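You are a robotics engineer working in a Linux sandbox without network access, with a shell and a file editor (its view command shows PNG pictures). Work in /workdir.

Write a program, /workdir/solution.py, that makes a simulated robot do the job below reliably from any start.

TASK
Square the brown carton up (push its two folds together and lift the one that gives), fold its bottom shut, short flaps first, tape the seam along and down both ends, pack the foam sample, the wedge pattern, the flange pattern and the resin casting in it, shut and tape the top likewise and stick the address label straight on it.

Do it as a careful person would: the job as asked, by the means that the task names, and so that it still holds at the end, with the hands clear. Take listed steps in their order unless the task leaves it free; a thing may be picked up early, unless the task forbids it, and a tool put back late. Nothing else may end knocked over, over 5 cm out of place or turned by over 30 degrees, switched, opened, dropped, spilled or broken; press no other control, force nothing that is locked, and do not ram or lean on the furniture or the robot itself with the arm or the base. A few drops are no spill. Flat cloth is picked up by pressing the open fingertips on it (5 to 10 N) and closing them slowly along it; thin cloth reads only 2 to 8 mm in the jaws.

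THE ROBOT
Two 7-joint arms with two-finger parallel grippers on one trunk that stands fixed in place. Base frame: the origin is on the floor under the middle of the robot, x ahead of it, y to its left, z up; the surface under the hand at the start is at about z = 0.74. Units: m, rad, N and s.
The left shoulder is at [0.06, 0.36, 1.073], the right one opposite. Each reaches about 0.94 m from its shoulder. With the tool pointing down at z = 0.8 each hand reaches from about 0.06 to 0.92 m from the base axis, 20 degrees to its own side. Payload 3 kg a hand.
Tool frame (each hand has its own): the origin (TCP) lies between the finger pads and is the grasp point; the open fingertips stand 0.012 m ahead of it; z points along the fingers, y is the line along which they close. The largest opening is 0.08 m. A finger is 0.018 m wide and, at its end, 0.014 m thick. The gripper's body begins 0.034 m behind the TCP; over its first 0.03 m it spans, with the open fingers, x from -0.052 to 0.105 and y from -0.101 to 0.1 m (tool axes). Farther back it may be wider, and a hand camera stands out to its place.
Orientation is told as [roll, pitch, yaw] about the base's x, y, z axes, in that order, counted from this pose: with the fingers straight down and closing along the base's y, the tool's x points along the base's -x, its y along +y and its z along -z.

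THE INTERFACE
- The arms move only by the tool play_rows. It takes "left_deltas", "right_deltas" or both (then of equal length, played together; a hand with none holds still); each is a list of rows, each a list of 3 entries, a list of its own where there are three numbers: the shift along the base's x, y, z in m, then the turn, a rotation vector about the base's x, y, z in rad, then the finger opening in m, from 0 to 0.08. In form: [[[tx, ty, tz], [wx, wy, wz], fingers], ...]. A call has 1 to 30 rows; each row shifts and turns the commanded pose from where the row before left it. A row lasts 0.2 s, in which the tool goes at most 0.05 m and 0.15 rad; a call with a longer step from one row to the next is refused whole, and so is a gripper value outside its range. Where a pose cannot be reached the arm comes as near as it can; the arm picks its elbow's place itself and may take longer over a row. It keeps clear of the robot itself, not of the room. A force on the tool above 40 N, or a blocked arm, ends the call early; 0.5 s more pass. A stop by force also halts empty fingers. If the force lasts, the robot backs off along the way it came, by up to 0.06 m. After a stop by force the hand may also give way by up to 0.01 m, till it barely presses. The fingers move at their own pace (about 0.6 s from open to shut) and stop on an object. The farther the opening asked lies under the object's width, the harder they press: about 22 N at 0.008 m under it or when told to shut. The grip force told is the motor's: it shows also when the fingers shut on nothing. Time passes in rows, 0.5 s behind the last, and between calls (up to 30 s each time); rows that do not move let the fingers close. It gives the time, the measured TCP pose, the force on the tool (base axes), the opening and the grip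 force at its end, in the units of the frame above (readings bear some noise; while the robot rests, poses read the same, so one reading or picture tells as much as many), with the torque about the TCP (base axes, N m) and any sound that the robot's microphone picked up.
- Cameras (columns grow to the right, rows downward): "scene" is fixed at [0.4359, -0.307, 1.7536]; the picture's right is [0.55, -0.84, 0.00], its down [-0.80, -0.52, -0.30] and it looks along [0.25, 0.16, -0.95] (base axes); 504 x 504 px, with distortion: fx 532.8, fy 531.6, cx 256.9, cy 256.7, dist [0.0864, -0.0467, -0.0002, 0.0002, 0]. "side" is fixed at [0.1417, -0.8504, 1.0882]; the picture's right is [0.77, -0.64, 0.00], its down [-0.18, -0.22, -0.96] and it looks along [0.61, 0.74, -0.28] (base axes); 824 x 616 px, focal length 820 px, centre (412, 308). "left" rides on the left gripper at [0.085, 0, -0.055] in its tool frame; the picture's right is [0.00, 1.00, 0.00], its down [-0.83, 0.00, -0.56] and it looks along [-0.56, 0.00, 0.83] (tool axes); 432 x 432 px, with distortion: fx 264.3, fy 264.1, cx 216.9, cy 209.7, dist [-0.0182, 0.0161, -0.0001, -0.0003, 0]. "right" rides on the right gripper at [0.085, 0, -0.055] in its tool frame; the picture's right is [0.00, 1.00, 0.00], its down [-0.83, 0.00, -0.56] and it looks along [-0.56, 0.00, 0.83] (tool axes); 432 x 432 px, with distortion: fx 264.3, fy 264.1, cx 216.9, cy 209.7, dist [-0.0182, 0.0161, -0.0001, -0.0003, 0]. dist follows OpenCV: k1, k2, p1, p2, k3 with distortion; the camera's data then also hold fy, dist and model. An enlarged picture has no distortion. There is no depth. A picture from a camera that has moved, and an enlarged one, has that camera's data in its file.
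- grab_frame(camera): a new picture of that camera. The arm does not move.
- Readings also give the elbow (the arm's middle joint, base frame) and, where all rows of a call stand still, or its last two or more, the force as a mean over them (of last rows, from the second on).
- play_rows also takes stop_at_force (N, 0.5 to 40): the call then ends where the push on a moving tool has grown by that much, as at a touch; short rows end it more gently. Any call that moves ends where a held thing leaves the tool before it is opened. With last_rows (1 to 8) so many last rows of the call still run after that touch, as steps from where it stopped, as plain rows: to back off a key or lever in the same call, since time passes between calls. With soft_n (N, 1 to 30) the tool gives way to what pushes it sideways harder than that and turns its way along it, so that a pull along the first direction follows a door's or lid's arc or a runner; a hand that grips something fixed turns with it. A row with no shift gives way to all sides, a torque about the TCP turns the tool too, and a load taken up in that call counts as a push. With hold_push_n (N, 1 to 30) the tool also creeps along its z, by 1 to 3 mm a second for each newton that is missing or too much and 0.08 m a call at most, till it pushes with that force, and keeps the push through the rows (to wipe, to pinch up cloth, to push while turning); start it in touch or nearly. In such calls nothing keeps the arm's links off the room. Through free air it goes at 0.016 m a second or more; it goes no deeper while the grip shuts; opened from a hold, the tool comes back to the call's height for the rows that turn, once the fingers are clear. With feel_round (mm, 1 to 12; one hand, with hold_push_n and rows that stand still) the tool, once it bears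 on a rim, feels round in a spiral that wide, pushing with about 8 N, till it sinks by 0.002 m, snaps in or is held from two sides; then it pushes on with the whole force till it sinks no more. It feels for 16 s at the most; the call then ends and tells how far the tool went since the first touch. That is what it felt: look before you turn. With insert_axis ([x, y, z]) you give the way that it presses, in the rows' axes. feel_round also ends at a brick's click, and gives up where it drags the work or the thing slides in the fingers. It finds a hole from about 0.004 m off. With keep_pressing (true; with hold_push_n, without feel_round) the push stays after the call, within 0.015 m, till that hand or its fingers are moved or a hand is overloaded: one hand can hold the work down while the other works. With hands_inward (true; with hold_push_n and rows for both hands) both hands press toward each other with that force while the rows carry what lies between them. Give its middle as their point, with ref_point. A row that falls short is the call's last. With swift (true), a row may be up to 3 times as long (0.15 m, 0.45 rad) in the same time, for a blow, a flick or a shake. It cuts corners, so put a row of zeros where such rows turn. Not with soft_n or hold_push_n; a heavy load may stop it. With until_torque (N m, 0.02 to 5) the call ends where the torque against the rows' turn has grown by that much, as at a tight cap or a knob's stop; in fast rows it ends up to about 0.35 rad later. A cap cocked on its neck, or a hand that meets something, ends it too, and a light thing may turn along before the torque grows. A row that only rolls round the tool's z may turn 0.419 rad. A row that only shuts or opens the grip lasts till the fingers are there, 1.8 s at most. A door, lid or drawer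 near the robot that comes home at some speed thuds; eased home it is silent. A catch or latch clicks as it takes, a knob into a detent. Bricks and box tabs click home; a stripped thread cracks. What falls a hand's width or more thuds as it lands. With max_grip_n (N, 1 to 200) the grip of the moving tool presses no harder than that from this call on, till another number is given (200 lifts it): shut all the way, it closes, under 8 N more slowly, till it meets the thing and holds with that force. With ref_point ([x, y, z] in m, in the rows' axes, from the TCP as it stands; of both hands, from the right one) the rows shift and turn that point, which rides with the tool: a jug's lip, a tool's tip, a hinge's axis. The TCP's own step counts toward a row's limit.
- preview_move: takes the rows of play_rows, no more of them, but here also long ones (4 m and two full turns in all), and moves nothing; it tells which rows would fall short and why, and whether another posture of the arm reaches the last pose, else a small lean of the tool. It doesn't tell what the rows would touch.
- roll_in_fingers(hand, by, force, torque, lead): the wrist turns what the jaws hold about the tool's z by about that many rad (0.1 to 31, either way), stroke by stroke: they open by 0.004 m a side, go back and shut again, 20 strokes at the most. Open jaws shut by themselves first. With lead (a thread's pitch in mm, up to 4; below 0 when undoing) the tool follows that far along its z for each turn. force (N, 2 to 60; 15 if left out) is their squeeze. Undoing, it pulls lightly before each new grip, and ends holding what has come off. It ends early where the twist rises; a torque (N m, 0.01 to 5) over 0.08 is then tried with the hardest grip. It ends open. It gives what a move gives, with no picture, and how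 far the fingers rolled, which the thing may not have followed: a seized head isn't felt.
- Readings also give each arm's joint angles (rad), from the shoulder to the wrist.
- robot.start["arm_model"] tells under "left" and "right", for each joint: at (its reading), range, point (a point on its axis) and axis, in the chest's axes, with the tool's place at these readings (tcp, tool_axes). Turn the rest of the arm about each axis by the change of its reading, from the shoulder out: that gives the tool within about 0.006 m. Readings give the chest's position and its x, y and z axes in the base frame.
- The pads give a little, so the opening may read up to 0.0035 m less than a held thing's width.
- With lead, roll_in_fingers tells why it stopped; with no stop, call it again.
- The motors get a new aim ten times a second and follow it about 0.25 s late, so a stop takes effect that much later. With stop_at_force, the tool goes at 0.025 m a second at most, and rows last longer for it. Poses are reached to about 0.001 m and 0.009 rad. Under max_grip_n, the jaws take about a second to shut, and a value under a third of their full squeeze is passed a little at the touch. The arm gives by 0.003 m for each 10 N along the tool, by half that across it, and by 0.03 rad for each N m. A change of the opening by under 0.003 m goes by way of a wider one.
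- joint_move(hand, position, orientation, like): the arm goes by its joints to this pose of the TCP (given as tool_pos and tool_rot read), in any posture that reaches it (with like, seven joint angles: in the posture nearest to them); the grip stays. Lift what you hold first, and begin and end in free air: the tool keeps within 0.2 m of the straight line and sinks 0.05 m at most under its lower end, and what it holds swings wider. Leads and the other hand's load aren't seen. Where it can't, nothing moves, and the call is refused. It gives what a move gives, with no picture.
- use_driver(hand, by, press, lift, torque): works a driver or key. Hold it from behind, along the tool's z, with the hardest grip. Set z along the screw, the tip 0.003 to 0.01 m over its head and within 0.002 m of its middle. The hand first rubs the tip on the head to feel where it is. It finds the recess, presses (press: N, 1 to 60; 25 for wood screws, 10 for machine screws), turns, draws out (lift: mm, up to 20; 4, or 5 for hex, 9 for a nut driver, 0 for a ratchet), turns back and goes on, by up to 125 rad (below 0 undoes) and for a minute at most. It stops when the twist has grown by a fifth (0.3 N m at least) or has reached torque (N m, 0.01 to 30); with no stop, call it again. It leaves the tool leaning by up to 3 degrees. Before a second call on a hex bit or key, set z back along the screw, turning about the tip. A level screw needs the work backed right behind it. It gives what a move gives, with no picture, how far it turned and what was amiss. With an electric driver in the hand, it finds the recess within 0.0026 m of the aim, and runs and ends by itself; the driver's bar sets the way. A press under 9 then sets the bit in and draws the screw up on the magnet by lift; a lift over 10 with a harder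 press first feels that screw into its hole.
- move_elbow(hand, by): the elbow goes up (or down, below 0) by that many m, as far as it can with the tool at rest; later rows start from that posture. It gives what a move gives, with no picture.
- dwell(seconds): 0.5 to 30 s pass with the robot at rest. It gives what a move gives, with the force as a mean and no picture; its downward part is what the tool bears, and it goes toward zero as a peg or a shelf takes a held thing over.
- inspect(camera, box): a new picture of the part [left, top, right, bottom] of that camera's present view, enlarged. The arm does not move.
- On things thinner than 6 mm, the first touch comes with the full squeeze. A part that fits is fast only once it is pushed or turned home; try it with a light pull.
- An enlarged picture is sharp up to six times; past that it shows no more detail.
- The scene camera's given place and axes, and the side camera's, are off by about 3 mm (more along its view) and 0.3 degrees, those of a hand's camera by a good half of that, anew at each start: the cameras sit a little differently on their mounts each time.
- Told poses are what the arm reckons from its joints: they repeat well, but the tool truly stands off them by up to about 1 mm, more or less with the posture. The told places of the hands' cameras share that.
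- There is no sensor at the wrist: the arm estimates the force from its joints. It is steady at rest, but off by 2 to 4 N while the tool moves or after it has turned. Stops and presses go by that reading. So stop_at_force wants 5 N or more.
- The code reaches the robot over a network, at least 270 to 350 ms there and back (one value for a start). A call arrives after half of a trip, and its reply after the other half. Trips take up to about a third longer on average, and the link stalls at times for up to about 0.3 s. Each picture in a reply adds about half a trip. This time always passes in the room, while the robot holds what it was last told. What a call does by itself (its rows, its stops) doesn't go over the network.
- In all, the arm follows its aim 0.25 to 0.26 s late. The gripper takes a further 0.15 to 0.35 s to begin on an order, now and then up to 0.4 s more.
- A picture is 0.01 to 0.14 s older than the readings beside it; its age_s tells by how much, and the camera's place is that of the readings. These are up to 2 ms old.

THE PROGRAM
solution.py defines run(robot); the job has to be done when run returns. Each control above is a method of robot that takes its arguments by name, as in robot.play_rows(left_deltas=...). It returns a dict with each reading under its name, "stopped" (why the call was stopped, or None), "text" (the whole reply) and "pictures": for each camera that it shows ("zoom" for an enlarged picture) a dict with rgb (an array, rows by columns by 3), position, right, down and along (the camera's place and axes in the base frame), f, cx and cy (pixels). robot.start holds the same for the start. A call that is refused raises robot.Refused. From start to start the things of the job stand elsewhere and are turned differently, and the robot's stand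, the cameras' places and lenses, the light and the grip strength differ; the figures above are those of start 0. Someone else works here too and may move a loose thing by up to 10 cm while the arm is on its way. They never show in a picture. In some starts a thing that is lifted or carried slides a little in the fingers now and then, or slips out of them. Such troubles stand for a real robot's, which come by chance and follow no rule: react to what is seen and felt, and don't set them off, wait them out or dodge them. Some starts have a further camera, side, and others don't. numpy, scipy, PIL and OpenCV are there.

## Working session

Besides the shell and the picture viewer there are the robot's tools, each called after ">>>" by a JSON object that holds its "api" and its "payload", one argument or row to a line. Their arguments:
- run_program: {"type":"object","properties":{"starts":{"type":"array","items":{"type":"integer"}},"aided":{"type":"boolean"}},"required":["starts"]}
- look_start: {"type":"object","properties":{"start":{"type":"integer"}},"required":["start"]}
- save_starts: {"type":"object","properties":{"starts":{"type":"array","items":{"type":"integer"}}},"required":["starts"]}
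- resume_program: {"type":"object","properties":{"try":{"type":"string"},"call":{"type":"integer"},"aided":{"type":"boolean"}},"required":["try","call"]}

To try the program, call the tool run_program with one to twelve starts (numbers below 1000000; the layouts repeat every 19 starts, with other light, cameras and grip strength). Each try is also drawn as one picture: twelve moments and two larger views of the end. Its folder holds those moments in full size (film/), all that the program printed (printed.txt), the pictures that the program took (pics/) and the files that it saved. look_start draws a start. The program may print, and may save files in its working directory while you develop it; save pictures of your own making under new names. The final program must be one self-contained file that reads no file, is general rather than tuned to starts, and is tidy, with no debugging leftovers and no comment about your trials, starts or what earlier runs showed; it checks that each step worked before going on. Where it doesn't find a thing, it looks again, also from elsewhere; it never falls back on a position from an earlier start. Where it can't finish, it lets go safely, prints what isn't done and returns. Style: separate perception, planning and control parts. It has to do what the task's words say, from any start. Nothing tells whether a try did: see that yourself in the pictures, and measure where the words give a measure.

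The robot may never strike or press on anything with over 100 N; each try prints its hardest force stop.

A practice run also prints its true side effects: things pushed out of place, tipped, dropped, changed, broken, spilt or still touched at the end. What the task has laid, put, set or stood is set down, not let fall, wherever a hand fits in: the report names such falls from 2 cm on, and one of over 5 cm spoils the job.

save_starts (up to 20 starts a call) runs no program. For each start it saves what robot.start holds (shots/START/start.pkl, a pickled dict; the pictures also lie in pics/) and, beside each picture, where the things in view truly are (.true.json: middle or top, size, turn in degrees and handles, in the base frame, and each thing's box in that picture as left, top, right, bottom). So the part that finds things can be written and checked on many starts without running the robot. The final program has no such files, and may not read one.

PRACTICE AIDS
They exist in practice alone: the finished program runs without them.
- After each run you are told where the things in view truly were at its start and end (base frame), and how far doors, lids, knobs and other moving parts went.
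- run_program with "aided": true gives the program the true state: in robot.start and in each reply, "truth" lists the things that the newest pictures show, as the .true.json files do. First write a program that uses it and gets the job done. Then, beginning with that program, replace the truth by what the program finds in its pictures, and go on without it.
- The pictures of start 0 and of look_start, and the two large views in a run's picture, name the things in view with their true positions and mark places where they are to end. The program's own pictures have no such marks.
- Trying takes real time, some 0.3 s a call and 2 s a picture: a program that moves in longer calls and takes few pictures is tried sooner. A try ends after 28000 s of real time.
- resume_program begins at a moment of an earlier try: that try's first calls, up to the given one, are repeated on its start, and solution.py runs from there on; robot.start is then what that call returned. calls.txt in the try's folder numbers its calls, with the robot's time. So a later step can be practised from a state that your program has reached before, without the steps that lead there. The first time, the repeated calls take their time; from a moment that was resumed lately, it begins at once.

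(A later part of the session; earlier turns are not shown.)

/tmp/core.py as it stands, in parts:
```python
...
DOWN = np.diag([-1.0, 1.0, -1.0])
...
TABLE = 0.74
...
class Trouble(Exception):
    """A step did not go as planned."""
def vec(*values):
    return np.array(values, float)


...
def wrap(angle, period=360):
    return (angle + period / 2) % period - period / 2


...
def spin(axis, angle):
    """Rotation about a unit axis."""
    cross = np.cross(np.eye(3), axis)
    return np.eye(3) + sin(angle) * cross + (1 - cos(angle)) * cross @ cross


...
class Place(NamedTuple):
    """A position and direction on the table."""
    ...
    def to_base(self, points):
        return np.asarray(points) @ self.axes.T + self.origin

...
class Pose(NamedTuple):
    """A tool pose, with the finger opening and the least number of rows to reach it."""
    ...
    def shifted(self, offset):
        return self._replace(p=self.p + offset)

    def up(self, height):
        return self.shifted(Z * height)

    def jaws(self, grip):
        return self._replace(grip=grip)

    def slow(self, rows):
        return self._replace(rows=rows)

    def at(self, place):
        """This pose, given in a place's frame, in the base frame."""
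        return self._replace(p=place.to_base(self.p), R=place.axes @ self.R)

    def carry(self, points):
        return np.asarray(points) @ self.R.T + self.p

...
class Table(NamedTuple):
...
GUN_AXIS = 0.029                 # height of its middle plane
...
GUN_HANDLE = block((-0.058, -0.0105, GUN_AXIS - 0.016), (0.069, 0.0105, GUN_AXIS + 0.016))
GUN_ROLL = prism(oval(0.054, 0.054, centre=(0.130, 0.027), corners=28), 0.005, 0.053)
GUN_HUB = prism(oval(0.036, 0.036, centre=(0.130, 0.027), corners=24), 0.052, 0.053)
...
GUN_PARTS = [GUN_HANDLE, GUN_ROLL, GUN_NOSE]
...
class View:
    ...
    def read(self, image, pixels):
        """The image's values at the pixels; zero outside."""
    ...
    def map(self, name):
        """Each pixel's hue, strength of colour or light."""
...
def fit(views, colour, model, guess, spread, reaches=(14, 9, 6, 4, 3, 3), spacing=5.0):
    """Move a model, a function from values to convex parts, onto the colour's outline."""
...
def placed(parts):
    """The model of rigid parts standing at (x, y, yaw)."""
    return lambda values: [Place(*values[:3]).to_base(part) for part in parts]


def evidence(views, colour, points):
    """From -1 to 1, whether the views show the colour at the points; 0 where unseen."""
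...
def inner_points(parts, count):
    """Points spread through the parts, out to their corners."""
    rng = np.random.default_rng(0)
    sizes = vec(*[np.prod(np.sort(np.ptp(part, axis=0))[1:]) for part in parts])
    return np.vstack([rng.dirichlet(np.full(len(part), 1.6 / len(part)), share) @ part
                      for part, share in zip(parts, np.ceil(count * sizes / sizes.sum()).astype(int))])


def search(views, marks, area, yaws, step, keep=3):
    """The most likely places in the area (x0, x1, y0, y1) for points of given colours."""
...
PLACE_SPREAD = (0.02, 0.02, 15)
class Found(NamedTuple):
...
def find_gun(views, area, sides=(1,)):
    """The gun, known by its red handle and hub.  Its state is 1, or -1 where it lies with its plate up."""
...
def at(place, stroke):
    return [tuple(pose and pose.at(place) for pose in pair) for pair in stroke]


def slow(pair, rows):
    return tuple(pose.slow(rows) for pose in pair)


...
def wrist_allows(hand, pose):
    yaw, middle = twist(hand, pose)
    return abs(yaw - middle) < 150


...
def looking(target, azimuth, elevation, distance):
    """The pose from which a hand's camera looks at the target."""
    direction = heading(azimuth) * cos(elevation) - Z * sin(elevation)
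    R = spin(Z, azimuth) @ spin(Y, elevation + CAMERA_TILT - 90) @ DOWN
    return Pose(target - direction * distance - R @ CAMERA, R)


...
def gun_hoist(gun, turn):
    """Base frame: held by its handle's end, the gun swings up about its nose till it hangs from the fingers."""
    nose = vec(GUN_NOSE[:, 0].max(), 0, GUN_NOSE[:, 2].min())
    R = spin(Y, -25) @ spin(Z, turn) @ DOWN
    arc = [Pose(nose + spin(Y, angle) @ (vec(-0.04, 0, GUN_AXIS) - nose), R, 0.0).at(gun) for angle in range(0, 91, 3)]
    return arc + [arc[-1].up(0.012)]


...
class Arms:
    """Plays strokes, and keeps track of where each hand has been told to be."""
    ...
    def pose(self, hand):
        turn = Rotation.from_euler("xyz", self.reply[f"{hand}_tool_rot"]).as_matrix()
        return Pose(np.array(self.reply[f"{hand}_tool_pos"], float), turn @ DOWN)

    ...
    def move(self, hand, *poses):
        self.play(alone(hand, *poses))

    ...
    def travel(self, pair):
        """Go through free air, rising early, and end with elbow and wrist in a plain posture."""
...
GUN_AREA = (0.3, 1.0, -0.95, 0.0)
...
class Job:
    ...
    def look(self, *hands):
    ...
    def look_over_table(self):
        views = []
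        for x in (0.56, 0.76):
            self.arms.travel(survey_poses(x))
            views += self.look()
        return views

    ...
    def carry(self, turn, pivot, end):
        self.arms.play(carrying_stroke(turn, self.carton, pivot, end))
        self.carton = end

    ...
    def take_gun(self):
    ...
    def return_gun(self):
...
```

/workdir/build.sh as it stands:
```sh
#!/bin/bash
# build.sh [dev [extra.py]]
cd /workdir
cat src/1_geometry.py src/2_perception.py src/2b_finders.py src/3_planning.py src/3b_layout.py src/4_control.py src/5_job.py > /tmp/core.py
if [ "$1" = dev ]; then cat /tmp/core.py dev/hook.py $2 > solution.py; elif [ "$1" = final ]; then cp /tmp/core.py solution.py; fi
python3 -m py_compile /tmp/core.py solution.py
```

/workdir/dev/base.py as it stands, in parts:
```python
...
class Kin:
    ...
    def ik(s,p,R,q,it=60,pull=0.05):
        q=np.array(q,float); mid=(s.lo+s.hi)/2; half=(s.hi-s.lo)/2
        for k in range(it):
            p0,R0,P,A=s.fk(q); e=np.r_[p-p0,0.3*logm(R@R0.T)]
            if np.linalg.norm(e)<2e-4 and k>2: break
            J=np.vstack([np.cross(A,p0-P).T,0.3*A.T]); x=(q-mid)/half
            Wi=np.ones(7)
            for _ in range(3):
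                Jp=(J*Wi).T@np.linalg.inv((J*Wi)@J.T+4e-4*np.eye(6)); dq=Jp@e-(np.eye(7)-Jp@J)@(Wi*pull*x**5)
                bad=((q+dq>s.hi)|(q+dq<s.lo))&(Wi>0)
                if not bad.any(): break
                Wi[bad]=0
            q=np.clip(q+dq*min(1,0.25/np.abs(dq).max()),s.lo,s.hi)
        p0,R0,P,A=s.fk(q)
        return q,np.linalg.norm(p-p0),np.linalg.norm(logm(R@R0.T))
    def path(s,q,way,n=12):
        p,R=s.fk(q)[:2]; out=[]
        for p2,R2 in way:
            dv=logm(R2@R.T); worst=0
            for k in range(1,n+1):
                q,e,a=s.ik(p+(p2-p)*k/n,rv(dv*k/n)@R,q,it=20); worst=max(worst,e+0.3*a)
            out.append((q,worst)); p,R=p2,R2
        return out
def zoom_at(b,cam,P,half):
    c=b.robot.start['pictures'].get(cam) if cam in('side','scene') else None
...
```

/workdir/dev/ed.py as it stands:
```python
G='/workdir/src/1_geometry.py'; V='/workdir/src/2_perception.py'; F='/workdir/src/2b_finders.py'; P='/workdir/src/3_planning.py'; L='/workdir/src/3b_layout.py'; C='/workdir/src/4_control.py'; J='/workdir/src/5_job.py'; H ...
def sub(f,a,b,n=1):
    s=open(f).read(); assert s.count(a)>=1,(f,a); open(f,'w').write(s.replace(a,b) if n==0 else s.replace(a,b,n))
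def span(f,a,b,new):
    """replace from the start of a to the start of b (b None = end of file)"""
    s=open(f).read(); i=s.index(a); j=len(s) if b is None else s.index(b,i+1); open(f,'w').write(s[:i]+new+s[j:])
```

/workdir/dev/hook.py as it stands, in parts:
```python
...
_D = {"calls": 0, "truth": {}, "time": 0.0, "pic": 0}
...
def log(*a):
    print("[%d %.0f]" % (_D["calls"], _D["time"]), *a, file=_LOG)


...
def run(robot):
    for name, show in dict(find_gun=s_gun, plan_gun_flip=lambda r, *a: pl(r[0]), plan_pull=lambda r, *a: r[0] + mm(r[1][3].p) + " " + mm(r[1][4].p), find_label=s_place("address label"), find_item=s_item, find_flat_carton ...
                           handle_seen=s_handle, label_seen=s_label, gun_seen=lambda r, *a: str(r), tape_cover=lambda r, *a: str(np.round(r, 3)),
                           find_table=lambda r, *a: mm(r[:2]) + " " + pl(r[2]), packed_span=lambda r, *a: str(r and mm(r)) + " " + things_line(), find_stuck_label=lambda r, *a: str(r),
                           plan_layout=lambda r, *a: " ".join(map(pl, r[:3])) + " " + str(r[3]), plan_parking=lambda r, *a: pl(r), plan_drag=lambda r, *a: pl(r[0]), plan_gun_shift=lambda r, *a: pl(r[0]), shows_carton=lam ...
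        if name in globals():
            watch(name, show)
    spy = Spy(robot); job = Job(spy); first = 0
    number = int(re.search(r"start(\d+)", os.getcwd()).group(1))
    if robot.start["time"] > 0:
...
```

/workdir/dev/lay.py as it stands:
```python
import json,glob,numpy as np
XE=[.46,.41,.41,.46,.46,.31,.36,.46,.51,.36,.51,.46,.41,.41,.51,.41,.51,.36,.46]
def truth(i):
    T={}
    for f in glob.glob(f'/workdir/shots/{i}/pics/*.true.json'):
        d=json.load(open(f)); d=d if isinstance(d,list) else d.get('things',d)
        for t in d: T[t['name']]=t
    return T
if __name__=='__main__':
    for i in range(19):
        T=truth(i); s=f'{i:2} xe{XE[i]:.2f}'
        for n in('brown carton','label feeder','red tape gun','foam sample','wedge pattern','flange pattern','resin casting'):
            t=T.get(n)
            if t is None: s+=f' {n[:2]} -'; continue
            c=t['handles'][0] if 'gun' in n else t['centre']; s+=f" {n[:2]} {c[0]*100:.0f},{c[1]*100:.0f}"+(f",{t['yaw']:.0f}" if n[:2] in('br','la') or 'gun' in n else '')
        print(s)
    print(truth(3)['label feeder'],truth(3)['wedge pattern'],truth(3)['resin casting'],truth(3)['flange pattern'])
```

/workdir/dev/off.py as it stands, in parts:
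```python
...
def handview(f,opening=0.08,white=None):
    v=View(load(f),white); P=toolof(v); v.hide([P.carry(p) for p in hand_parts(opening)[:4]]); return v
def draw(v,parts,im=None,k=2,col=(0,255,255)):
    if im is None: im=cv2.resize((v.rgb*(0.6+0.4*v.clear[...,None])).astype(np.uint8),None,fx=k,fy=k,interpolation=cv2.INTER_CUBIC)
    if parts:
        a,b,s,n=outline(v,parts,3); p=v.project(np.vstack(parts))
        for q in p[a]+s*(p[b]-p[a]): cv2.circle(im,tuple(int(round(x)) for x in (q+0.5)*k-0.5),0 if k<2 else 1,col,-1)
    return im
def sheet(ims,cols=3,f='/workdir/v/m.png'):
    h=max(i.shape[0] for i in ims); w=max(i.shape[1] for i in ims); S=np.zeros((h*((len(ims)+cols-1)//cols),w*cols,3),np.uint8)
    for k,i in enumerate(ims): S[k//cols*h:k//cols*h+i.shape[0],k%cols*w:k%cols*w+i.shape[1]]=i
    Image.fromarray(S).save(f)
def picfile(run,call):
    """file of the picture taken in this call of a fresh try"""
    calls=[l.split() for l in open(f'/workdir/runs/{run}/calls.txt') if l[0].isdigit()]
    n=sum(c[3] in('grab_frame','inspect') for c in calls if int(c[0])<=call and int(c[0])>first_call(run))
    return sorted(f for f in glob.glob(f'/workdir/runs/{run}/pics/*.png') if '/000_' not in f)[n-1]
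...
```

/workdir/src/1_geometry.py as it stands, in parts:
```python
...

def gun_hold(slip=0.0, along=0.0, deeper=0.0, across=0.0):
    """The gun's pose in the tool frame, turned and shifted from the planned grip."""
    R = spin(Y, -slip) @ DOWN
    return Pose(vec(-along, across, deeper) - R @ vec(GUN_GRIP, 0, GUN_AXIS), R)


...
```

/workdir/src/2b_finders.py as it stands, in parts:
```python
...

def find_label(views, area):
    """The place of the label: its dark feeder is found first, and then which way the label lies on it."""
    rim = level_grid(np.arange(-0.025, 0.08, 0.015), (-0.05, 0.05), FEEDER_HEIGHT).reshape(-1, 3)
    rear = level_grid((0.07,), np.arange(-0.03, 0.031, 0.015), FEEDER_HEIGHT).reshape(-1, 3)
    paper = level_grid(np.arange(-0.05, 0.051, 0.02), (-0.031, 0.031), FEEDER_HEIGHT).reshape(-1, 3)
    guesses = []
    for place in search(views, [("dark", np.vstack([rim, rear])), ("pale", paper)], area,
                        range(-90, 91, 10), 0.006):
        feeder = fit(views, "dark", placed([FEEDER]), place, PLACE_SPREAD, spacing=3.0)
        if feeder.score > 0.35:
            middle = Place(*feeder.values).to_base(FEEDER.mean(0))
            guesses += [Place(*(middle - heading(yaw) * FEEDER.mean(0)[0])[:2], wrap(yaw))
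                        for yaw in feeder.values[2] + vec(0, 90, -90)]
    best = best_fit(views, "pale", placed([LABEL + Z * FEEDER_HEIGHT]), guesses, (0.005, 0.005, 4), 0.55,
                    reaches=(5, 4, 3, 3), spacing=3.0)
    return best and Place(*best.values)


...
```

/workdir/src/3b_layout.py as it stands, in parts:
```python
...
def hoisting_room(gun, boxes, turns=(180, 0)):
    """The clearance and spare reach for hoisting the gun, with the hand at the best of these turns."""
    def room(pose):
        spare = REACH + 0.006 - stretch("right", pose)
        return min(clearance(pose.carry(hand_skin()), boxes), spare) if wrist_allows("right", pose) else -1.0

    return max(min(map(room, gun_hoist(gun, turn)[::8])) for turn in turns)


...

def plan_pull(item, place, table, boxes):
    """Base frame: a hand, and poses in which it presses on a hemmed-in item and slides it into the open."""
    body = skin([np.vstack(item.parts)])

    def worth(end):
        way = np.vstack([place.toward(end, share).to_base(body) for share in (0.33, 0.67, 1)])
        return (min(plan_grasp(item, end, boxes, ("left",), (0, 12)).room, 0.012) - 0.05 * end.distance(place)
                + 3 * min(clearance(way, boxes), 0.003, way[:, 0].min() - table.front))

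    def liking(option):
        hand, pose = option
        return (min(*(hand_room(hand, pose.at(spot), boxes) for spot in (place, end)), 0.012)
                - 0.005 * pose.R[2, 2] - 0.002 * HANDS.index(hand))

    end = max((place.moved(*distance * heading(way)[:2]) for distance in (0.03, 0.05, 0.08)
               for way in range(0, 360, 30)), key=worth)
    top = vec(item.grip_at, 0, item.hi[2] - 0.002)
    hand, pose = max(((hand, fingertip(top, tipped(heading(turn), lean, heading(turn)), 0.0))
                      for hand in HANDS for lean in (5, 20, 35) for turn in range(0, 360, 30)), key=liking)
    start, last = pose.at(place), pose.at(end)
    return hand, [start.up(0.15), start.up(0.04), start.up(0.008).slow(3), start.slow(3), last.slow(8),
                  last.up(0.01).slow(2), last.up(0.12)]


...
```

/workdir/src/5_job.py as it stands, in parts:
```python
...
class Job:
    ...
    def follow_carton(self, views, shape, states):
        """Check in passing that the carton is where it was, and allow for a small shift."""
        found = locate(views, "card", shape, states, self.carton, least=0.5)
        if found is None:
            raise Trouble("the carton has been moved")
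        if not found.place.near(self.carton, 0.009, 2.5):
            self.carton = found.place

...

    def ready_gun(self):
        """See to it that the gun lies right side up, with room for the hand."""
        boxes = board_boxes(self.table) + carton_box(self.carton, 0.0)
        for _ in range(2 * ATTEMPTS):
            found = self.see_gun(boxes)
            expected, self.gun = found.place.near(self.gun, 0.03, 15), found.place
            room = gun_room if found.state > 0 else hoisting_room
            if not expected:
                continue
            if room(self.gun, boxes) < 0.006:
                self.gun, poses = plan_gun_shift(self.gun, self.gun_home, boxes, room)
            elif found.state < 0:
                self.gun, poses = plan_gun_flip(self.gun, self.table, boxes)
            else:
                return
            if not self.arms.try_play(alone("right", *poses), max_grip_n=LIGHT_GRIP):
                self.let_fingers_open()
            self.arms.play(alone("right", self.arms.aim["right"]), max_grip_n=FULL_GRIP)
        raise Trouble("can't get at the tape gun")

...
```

```bash
cd /workdir; sed -n '/^\[33 66\] PLAN/,/^\[57 /p' runs/048_start3/log.txt | cut -c1-170 | grep -v "back_off" | head -20; grep -E "^\[6[3-6] " runs/048_start3/log.txt | cut -c1-230; python3 - <<'E'
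exec(open('/workdir/dev/off.py').read())
fs=[picfile('048_start3',c) for c in (77,79)]+sorted(glob.glob('/workdir/runs/048_start3/film/*'))[-1:]
sheet([np.array(Image.open(f).convert('RGB').resize((432,432))) for f in fs],3)
E
```

```text
[33 66] PLAN_GUN_FLIP 627,-550,-30.0 cpu1.2
[34 75]   ready_gun 30  r588,-526,786 F1,3,1 w50 q0.2,0.7,-0.6,2.2,-1.2,-0.3,-1.7
[35 84]   ready_gun 30  r744,-613,1012 F3,2,-4 w22 q-0.7,0.5,0.4,1.8,-0.4,0.6,-2.7
[36 87]   ready_gun 30  r860,-680,1044 F1,3,-4 w22 q-0.4,1.1,0.2,0.5,-0.3,1.2,-2.7 SHORT right row 12: the arm is stretched; short by 0.001 m and 0.052 rad)
[37 89]   ready_gun 30  r858,-679,1043 F1,4,-4 w22 q-0.4,1.1,0.1,0.5,-0.3,1.2,-2.7 SHORT right row 1: the arm is stretched; short by 0.002 m and 0.07 rad)
[38 90]   ready_gun 30  r858,-679,1043 F2,4,-5 w22 q-0.4,1.1,0.1,0.5,-0.3,1.2,-2.7 SHORT right row 1: the arm is stretched; short by 0.003 m and 0.07 rad)
[39 91]   ready_gun 30  r856,-679,1044 F1,3,-4 w22 q-0.4,1.1,0.2,0.6,-0.3,1.2,-2.7 SHORT right row 1: the arm is stretched; short by 0.003 m and 0.07 rad)
[40 92]   ready_gun 30  r856,-679,1043 F2,3,-4 w22 q-0.4,1.1,0.1,0.5,-0.3,1.2,-2.7 SHORT right row 1: the arm is stretched; short by 0.003 m and 0.052 rad)
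[41 93]   ready_gun 30  r855,-679,1043 F0,3,-4 w22 q-0.4,1.1,0.1,0.5,-0.3,1.2,-2.6 SHORT right row 1: the arm is stretched; short by 0.006 m and 0.122 rad)
[42 96]   ready_gun/let_fingers_open 4  r855,-679,1043 F1,3,1 w60 q-0.4,1.1,0.1,0.5,-0.3,1.2,-2.6
[53 109]   ready_gun 1  r816,-663,1121 F2,2,2 w60 q-0.3,0.7,-0.2,1.0,-0.0,1.1,-2.7
[54 114]   ready_gun/see_gun/travel 22  r652,-565,970 F-1,0,1 w80 q0.2,0.4,-0.6,1.9,0.2,0.9,0.0
[55 114] FIND_GUN 742,-649,41.0 d-2.2,7.9,-5.0 side -1 0.87 cpu0.2
[56 117]   ready_gun/see_gun/travel 8  r516,-560,1186 F-0,0,1 w80 q0.2,-0.0,-0.6,1.8,-0.1,1.7,-0.4
[57 117] FIND_GUN 743,-652,42.7 d-0.8,5.4,-3.3 side -1 0.97 cpu1.6
[63 146]   ready_gun 30  r672,-650,910 F-1,-1,-2 w22 q-0.1,0.5,-0.4,1.9,0.9,0.5,-1.2
[64 152]   ready_gun 30  r886,-639,1033 F0,0,-4 w22 q-0.2,1.2,-0.4,0.5,0.6,1.1,-0.5 SHORT right row 18: the arm is stretched; short by 0.015 m and 0.0 rad)
[65 153]   ready_gun 30  r886,-639,1032 F-1,0,-3 w22 q-0.2,1.2,-0.4,0.5,0.6,1.1,-0.5 SHORT right row 1: the arm is stretched; short by 0.033 m and 0.0 rad)
[66 155]   ready_gun/let_fingers_open 4  r886,-639,1033 F1,0,1 w60 q-0.3,1.2,-0.4,0.5,0.6,1.1,-0.5
```

View /workdir/v/m.png

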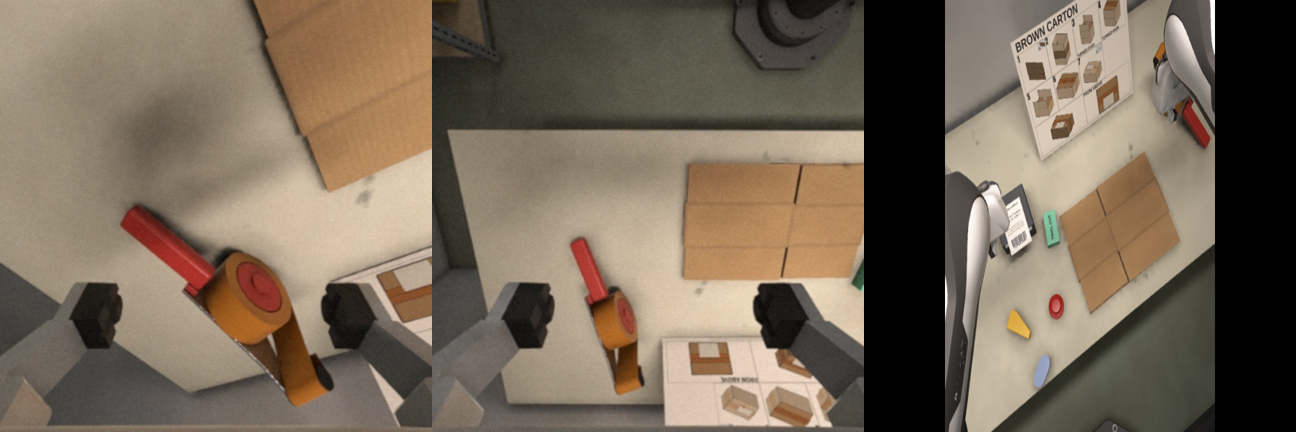

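```bash
cd /workdir; cat > /tmp/e.py <<'E'
exec(open('/workdir/dev/ed.py').read())
sub(L,'gun_hoist(gun, turn)[::8]','gun_hoist(gun, turn)[::10]')
sub(G,'''def gun_hold(''','''def gun_on_edge(side):
    """The pose of the gun when it stands on its edge, with its plate toward this side along y."""
    R = spin(Y, -7 if side > 0 else -22) @ spin(X, 90 * side)
    lowest = ((np.vstack(GUN_PARTS) - Z * GUN_AXIS) @ R[2]).min()
    return Pose(-R @ Z * GUN_AXIS - Z * lowest, R)


def gun_hold(''')
sub(F,'''def find_label(views, area):''','''def find_gun_on_edge(views, area):
    """The gun where a fall has left it on its edge.  Its state is the side toward which its plate faces."""
    finds = []
    for side in (1, -1):
        handle, roll, hub = map(gun_on_edge(side).carry, (GUN_HANDLE, GUN_ROLL, GUN_HUB))
        marks = [("red", inner_points([handle], 30)), ("gun", inner_points([roll], 24))]
        for guess in search(views, marks, area, range(-180, 180, 8), 0.008, keep=2):
            best = fit(views, "gun", placed([handle, roll]), guess, PLACE_SPREAD, spacing=3.0)
            place = Place(*best.values[:2], wrap(best.values[2]))
            signs = [evidence(views, colour, place.to_base(points)).mean()
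                     for colour, points in marks + [("red", inner_points([hub], 24))]]
            if best.score > 0.4 and min(signs[:2]) > 0.4:
                finds.append(Found(place, side, best.score + 0.3 * signs[2]))
    return max(finds, key=lambda found: found.score, default=None)


def find_label(views, area):''')
sub(L,'''def plan_pull(''','''def plan_gun_tipping(gun, side):
    """Base frame: poses in which the fingertips tip the gun off its edge, onto its plate."""
    def poses(turn):
        start = Pose(gun_on_edge(side).carry(GUN_ROLL).mean(0) + vec(0, -0.055 * side, 0.042), spin(Z, turn) @ DOWN, 0.0)
        end = start.shifted(vec(0, 0.07 * side, 0.005))
        return [pose.at(gun) for pose in (start.up(0.12), start.slow(5), end.slow(10), end.up(0.12))]

    return max(map(poses, (90, -90)), key=lambda way: wrist_allows("right", way[0]))


def plan_pull(''')
span(J,'''        if found is None:
            self.arms.travel((None, looking(vec(0.62, -0.56''','''    def ready_gun''','''        for _ in range(3):
            if found is None:
                self.arms.travel((None, looking(vec(0.62, -0.56, TABLE), 0, 72, 0.55).jaws(0.08)))
                views = self.look("right")
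                found = find_gun(views, GUN_AREA, sides)
            if found is None:
                views += self.look_over_table()
                found = find_gun(views[1:], GUN_AREA, sides)
            if found:
                return found
            standing = find_gun_on_edge(views, GUN_AREA)
            if standing is None:
                break
            self.arms.move("right", *plan_gun_tipping(standing.place, standing.state))
        raise Trouble("can't see the tape gun")

''')
sub(H,'dict(find_gun=s_gun,','dict(find_gun=s_gun, find_gun_on_edge=s_gun,')
E
python3 /tmp/e.py; ./build.sh; cat > /tmp/t3.py <<'E'
exec(open('/workdir/dev/off.py').read())
V=[handview(picfile('048_start3',c)) for c in (79,81,82,84,85)]
for vs in (V,V[:1],V[1:]):
    t0=time.time(); f=find_gun_on_edge(vs,GUN_AREA); print(f,time.time()-t0)
f=find_gun_on_edge(V,GUN_AREA)
sheet([draw(v,[f.place.to_base(gun_on_edge(f.state).carry(p)) for p in GUN_PARTS],k=1) for v in (V[0],V[4],handview(picfile('048_start3',77)))],3)
for run,cs in (('047_start5',(127,129,130,132,133)),):
    print(find_gun_on_edge([handview(picfile(run,c)) for c in cs],GUN_AREA))
E
python3 /tmp/t3.py
```

```text
Found(place=Place(x=np.float64(0.7371263854985304), y=np.float64(-0.6902516031124963), yaw=np.float64(26.48932813529052)), state=-1, score=np.float64(1.1014349963150774)) 4.237496376037598
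Found(place=Place(x=np.float64(0.7365124089556043), y=np.float64(-0.6907446751838141), yaw=np.float64(26.422163573087175)), state=-1, score=np.float64(1.0293379028638205)) 2.139719247817993
Found(place=Place(x=np.float64(0.7370846734413198), y=np.float64(-0.6899365888529494), yaw=np.float64(26.48609765804946)), state=-1, score=np.float64(1.1267658890043415)) 4.404696226119995
Found(place=Place(x=np.float64(0.5758537450838839), y=np.float64(-0.6176299045819207), yaw=np.float64(71.60405519676061)), state=-1, score=np.float64(0.8325583697805384))
```

View /workdir/v/m.png

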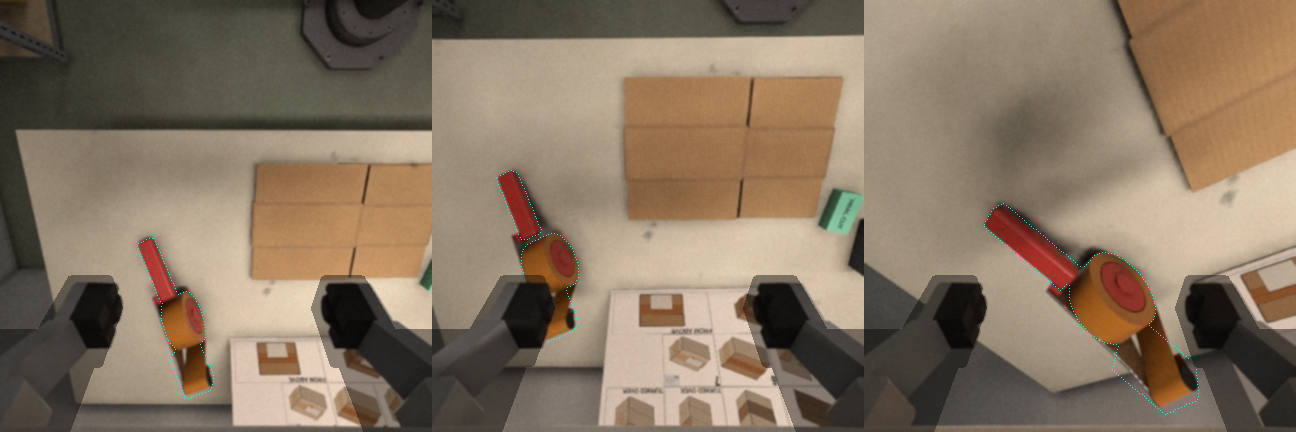

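```bash
cd /workdir; cat res.py; tail -3 runs/048_start3/calls.txt; cat > /tmp/x.py <<'E'
ATTEMPTS = 3
SUBST = False
def main(job, n):
    job.arms = Arms(job.arms.robot)
    job.carton = Place(0.65, -0.22, -90); job.gun = job.gun_home = Place(0.607, -0.686, 10); job.table = Table(0.46, 0.35, Place(0.951, -0.317, 0))
    job.take_gun()
    job.return_gun()
    t = _D["truth"]["red tape gun"]; log("GUN", t["centre"], t["yaw"], t["tilt"], t["seen"])
E
./build.sh dev /tmp/x.py; ./res.py 0 runs/048_start3 || python3 res.py 0 048_start3; cat dev/resume.json
```

```text
#!/usr/bin/env python3
# res.py step run_dir...  -> sets dev/resume.json and prints the call numbers
import sys,json,pickle,re,os
f='/workdir/dev/resume.json'; R=json.load(open(f)) if os.path.exists(f) else {}
for d in sys.argv[2:]:
    p=f'/workdir/runs/{d}/ck{sys.argv[1]}.pkl'; R[re.search(r'start(\d+)',d).group(1)]=p; print(d,pickle.load(open(p,'rb'))['calls'])
json.dump(R,open(f,'w'))
83 182.5 s play_rows
84 182.8 s grab_frame
85 183.3 s grab_frame
048_start3 0
{"3": "/workdir/runs/048_start3/ck0.pkl"}Traceback (most recent call last):
  File "/workdir/./res.py", line 6, in <module>
    p=f'/workdir/runs/{d}/ck{sys.argv[1]}.pkl'; R[re.search(r'start(\d+)',d).group(1)]=p; print(d,pickle.load(open(p,'rb'))['calls'])
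                                                                                                              ~~~~^^^^^^^^
FileNotFoundError: [Errno 2] No such file or directory: '/workdir/runs/runs/048_start3/ck0.pkl'
```

>>> {"api": "resume_program", "payload": {
  "try": "048_start3",
  "call": 85,
  "aided": true
}}

```text
start 3: the program ran to its end; ended at 213 s after 14 calls; force stops 0; side effects: tape gun is still touched; picture: runs/049_start3/film.png
truly, at the start (base frame, m): brown carton middle [0.65, -0.22, 0.742], turned -90.0 degrees; foam sample middle [0.761, -0.072, 0.755], turned -11.0 degrees; brown carton inside top [0.608, -0.22, 0.823], turned -90.0 degrees; wedge pattern middle [0.612, 0.115, 0.753], turned -134.0 degrees; flange pattern middle [0.59, -0.012, 0.755], turned 66.0 degrees; resin casting middle [0.489, 0.086, 0.757], turned 122.0 degrees; address label middle [0.805, 0.04, 0.815], turned -90.0 degrees; brown carton back bottom flap middle [0.561, -0.38, 0.751], turned to 0.0 degrees (shut 90.0, open 0.0); brown carton right bottom flap middle [0.565, -0.41, 0.745], turned to -0.0 degrees (shut 90.0, open 0.0); brown carton back wall middle [0.65, -0.38, 0.751], turned to 178.0 degrees (shut 90.0, open 0.0); brown carton right wall middle [0.65, -0.41, 0.745], turned to 2.0 degrees (shut 90.0, open 0.0); brown carton front bottom flap middle [0.561, -0.22, 0.742], turned to 0.0 degrees (shut 90.0, open 0.0); brown carton left bottom flap middle [0.565, -0.19, 0.748], turned to 0.0 degrees (shut 90.0, open 0.0); brown carton back top flap middle [0.739, -0.38, 0.751], turned to 0.0 degrees (shut 90.0, open 0.0); brown carton right top flap middle [0.735, -0.41, 0.745], turned to -0.0 degrees (shut 90.0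, open 0.0); brown carton left wall middle [0.65, -0.19, 0.748], turned to 2.0 degrees (shut 90.0, open 0.0)
truly, at the end (base frame, m): brown carton middle [0.65, -0.22, 0.742], turned -90.0 degrees; foam sample middle [0.761, -0.072, 0.755], turned -11.0 degrees; brown carton inside top [0.608, -0.22, 0.823], turned -90.0 degrees; wedge pattern middle [0.612, 0.115, 0.753], turned -134.0 degrees; flange pattern middle [0.59, -0.012, 0.755], turned 66.0 degrees; resin casting middle [0.489, 0.086, 0.757], turned 122.0 degrees; address label middle [0.805, 0.04, 0.815], turned -90.0 degrees; red tape gun middle [0.799, -0.653, 0.791], turned 10.0 degrees; brown carton right top flap middle [0.735, -0.41, 0.745], turned to -0.0 degrees (shut 90.0, open 0.0); brown carton back top flap middle [0.739, -0.38, 0.751], turned to 0.0 degrees (shut 90.0, open 0.0); brown carton right wall middle [0.65, -0.41, 0.745], turned to 2.0 degrees (shut 90.0, open 0.0); brown carton back wall middle [0.65, -0.38, 0.751], turned to 178.0 degrees (shut 90.0, open 0.0); brown carton right bottom flap middle [0.565, -0.41, 0.745], turned to -0.0 degrees (shut 90.0, open 0.0); leaflet middle [1.041, -0.317, 0.873], turned -90.0 degrees; brown carton back bottom flap middle [0.561, -0.38, 0.751], turned to 0.0 degrees (shut 90.0, open 0.0); brown carton front top flap middle [0.739, -0.22, 0.742], turned to 0.0 degrees (shut 90.0, open 0.0)
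truly, parts that move: brown carton back bottom flap turns from 90 (shut) to 0 (open) degrees: 0 at the start, 0 to 0 on the way, 0 at the end; brown carton right bottom flap turns from 90 (shut) to 0 (open) degrees: -0 at the start, -0 to -0 on the way, -0 at the end; brown carton back wall turns from 90 (shut) to 0 (open) degrees: 178 at the start, 178 to 178 on the way, 178 at the end; brown carton right wall turns from 90 (shut) to 0 (open) degrees: 2 at the start, 2 to 2 on the way, 2 at the end; brown carton front bottom flap turns from 90 (shut) to 0 (open) degrees: 0 at the start, 0 to 0 on the way, 0 at the end; brown carton left bottom flap turns from 90 (shut) to 0 (open) degrees: 0 at the start, 0 to 0 on the way, 0 at the end; brown carton back top flap turns from 90 (shut) to 0 (open) degrees: 0 at the start, 0 to 0 on the way, 0 at the end; brown carton right top flap turns from 90 (shut) to 0 (open) degrees: -0 at the start, -0 to -0 on the way, -0 at the end
```

```bash
cd /workdir; grep -E "GUN|TROUBLE|STOP|SHORT|thud|CRASH|see_gun [0-9]|HANDLE" runs/049_start3/log.txt | cut -c1-170 | head -30
```

```text
[2 182] FIND_GUN None - None cpu0.2
[4 185] FIND_GUN None - None cpu1.6
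[10 194] FIND_GUN None - None cpu4.4
[10 194] FIND_GUN_ON_EDGE 710,-674,16.7 - side -1 1.08 cpu4.7
[11 210]   take_gun/ready_gun/see_gun 30  r826,-611,839 F3,4,1 w0 q-0.4,1.4,0.2,0.4,-0.2,1.3,-2.1 SHORT right row 24: the arm is stretched; short by 0.006 m and 0.0 rad)
[12 211]   take_gun/ready_gun/see_gun 8  r826,-612,839 F0,4,2 w0 q-0.4,1.4,0.2,0.4,-0.2,1.3,-2.1 SHORT right row 1: the arm is stretched; short by 0.014 m and 0.0 rad)
[13 212]   take_gun/ready_gun/see_gun 7  r826,-614,839 F1,4,-0 w0 q-0.4,1.4,0.2,0.5,-0.2,1.3,-2.1 SHORT right row 1: the arm is stretched; short by 0.019 m and 0.0 rad)
[14 213]   take_gun/ready_gun/see_gun 6  r825,-615,839 F2,4,0 w0 q-0.4,1.3,0.2,0.5,-0.2,1.3,-2.1 SHORT right row 1: the arm is stretched; short by 0.024 m and 0.0 rad)
[14 213] CRASH lution.py", line 2703, in main
```

```bash
cd /workdir; cat /tmp/x.py; cat dev/resume.json; wc -l src/*
```

```text
ATTEMPTS = 3
SUBST = False
def main(job, n):
    job.arms = Arms(job.arms.robot)
    job.carton = Place(0.65, -0.22, -90); job.gun = job.gun_home = Place(0.607, -0.686, 10); job.table = Table(0.46, 0.35, Place(0.951, -0.317, 0))
    job.take_gun()
    job.return_gun()
    t = _D["truth"]["red tape gun"]; log("GUN", t["centre"], t["yaw"], t["tilt"], t["seen"])
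{"3": "/workdir/runs/048_start3/ck0.pkl"}   340 src/1_geometry.py
   233 src/2_perception.py
   244 src/2b_finders.py
   495 src/3_planning.py
   289 src/3b_layout.py
   176 src/4_control.py
   653 src/5_job.py
  2430 total
```

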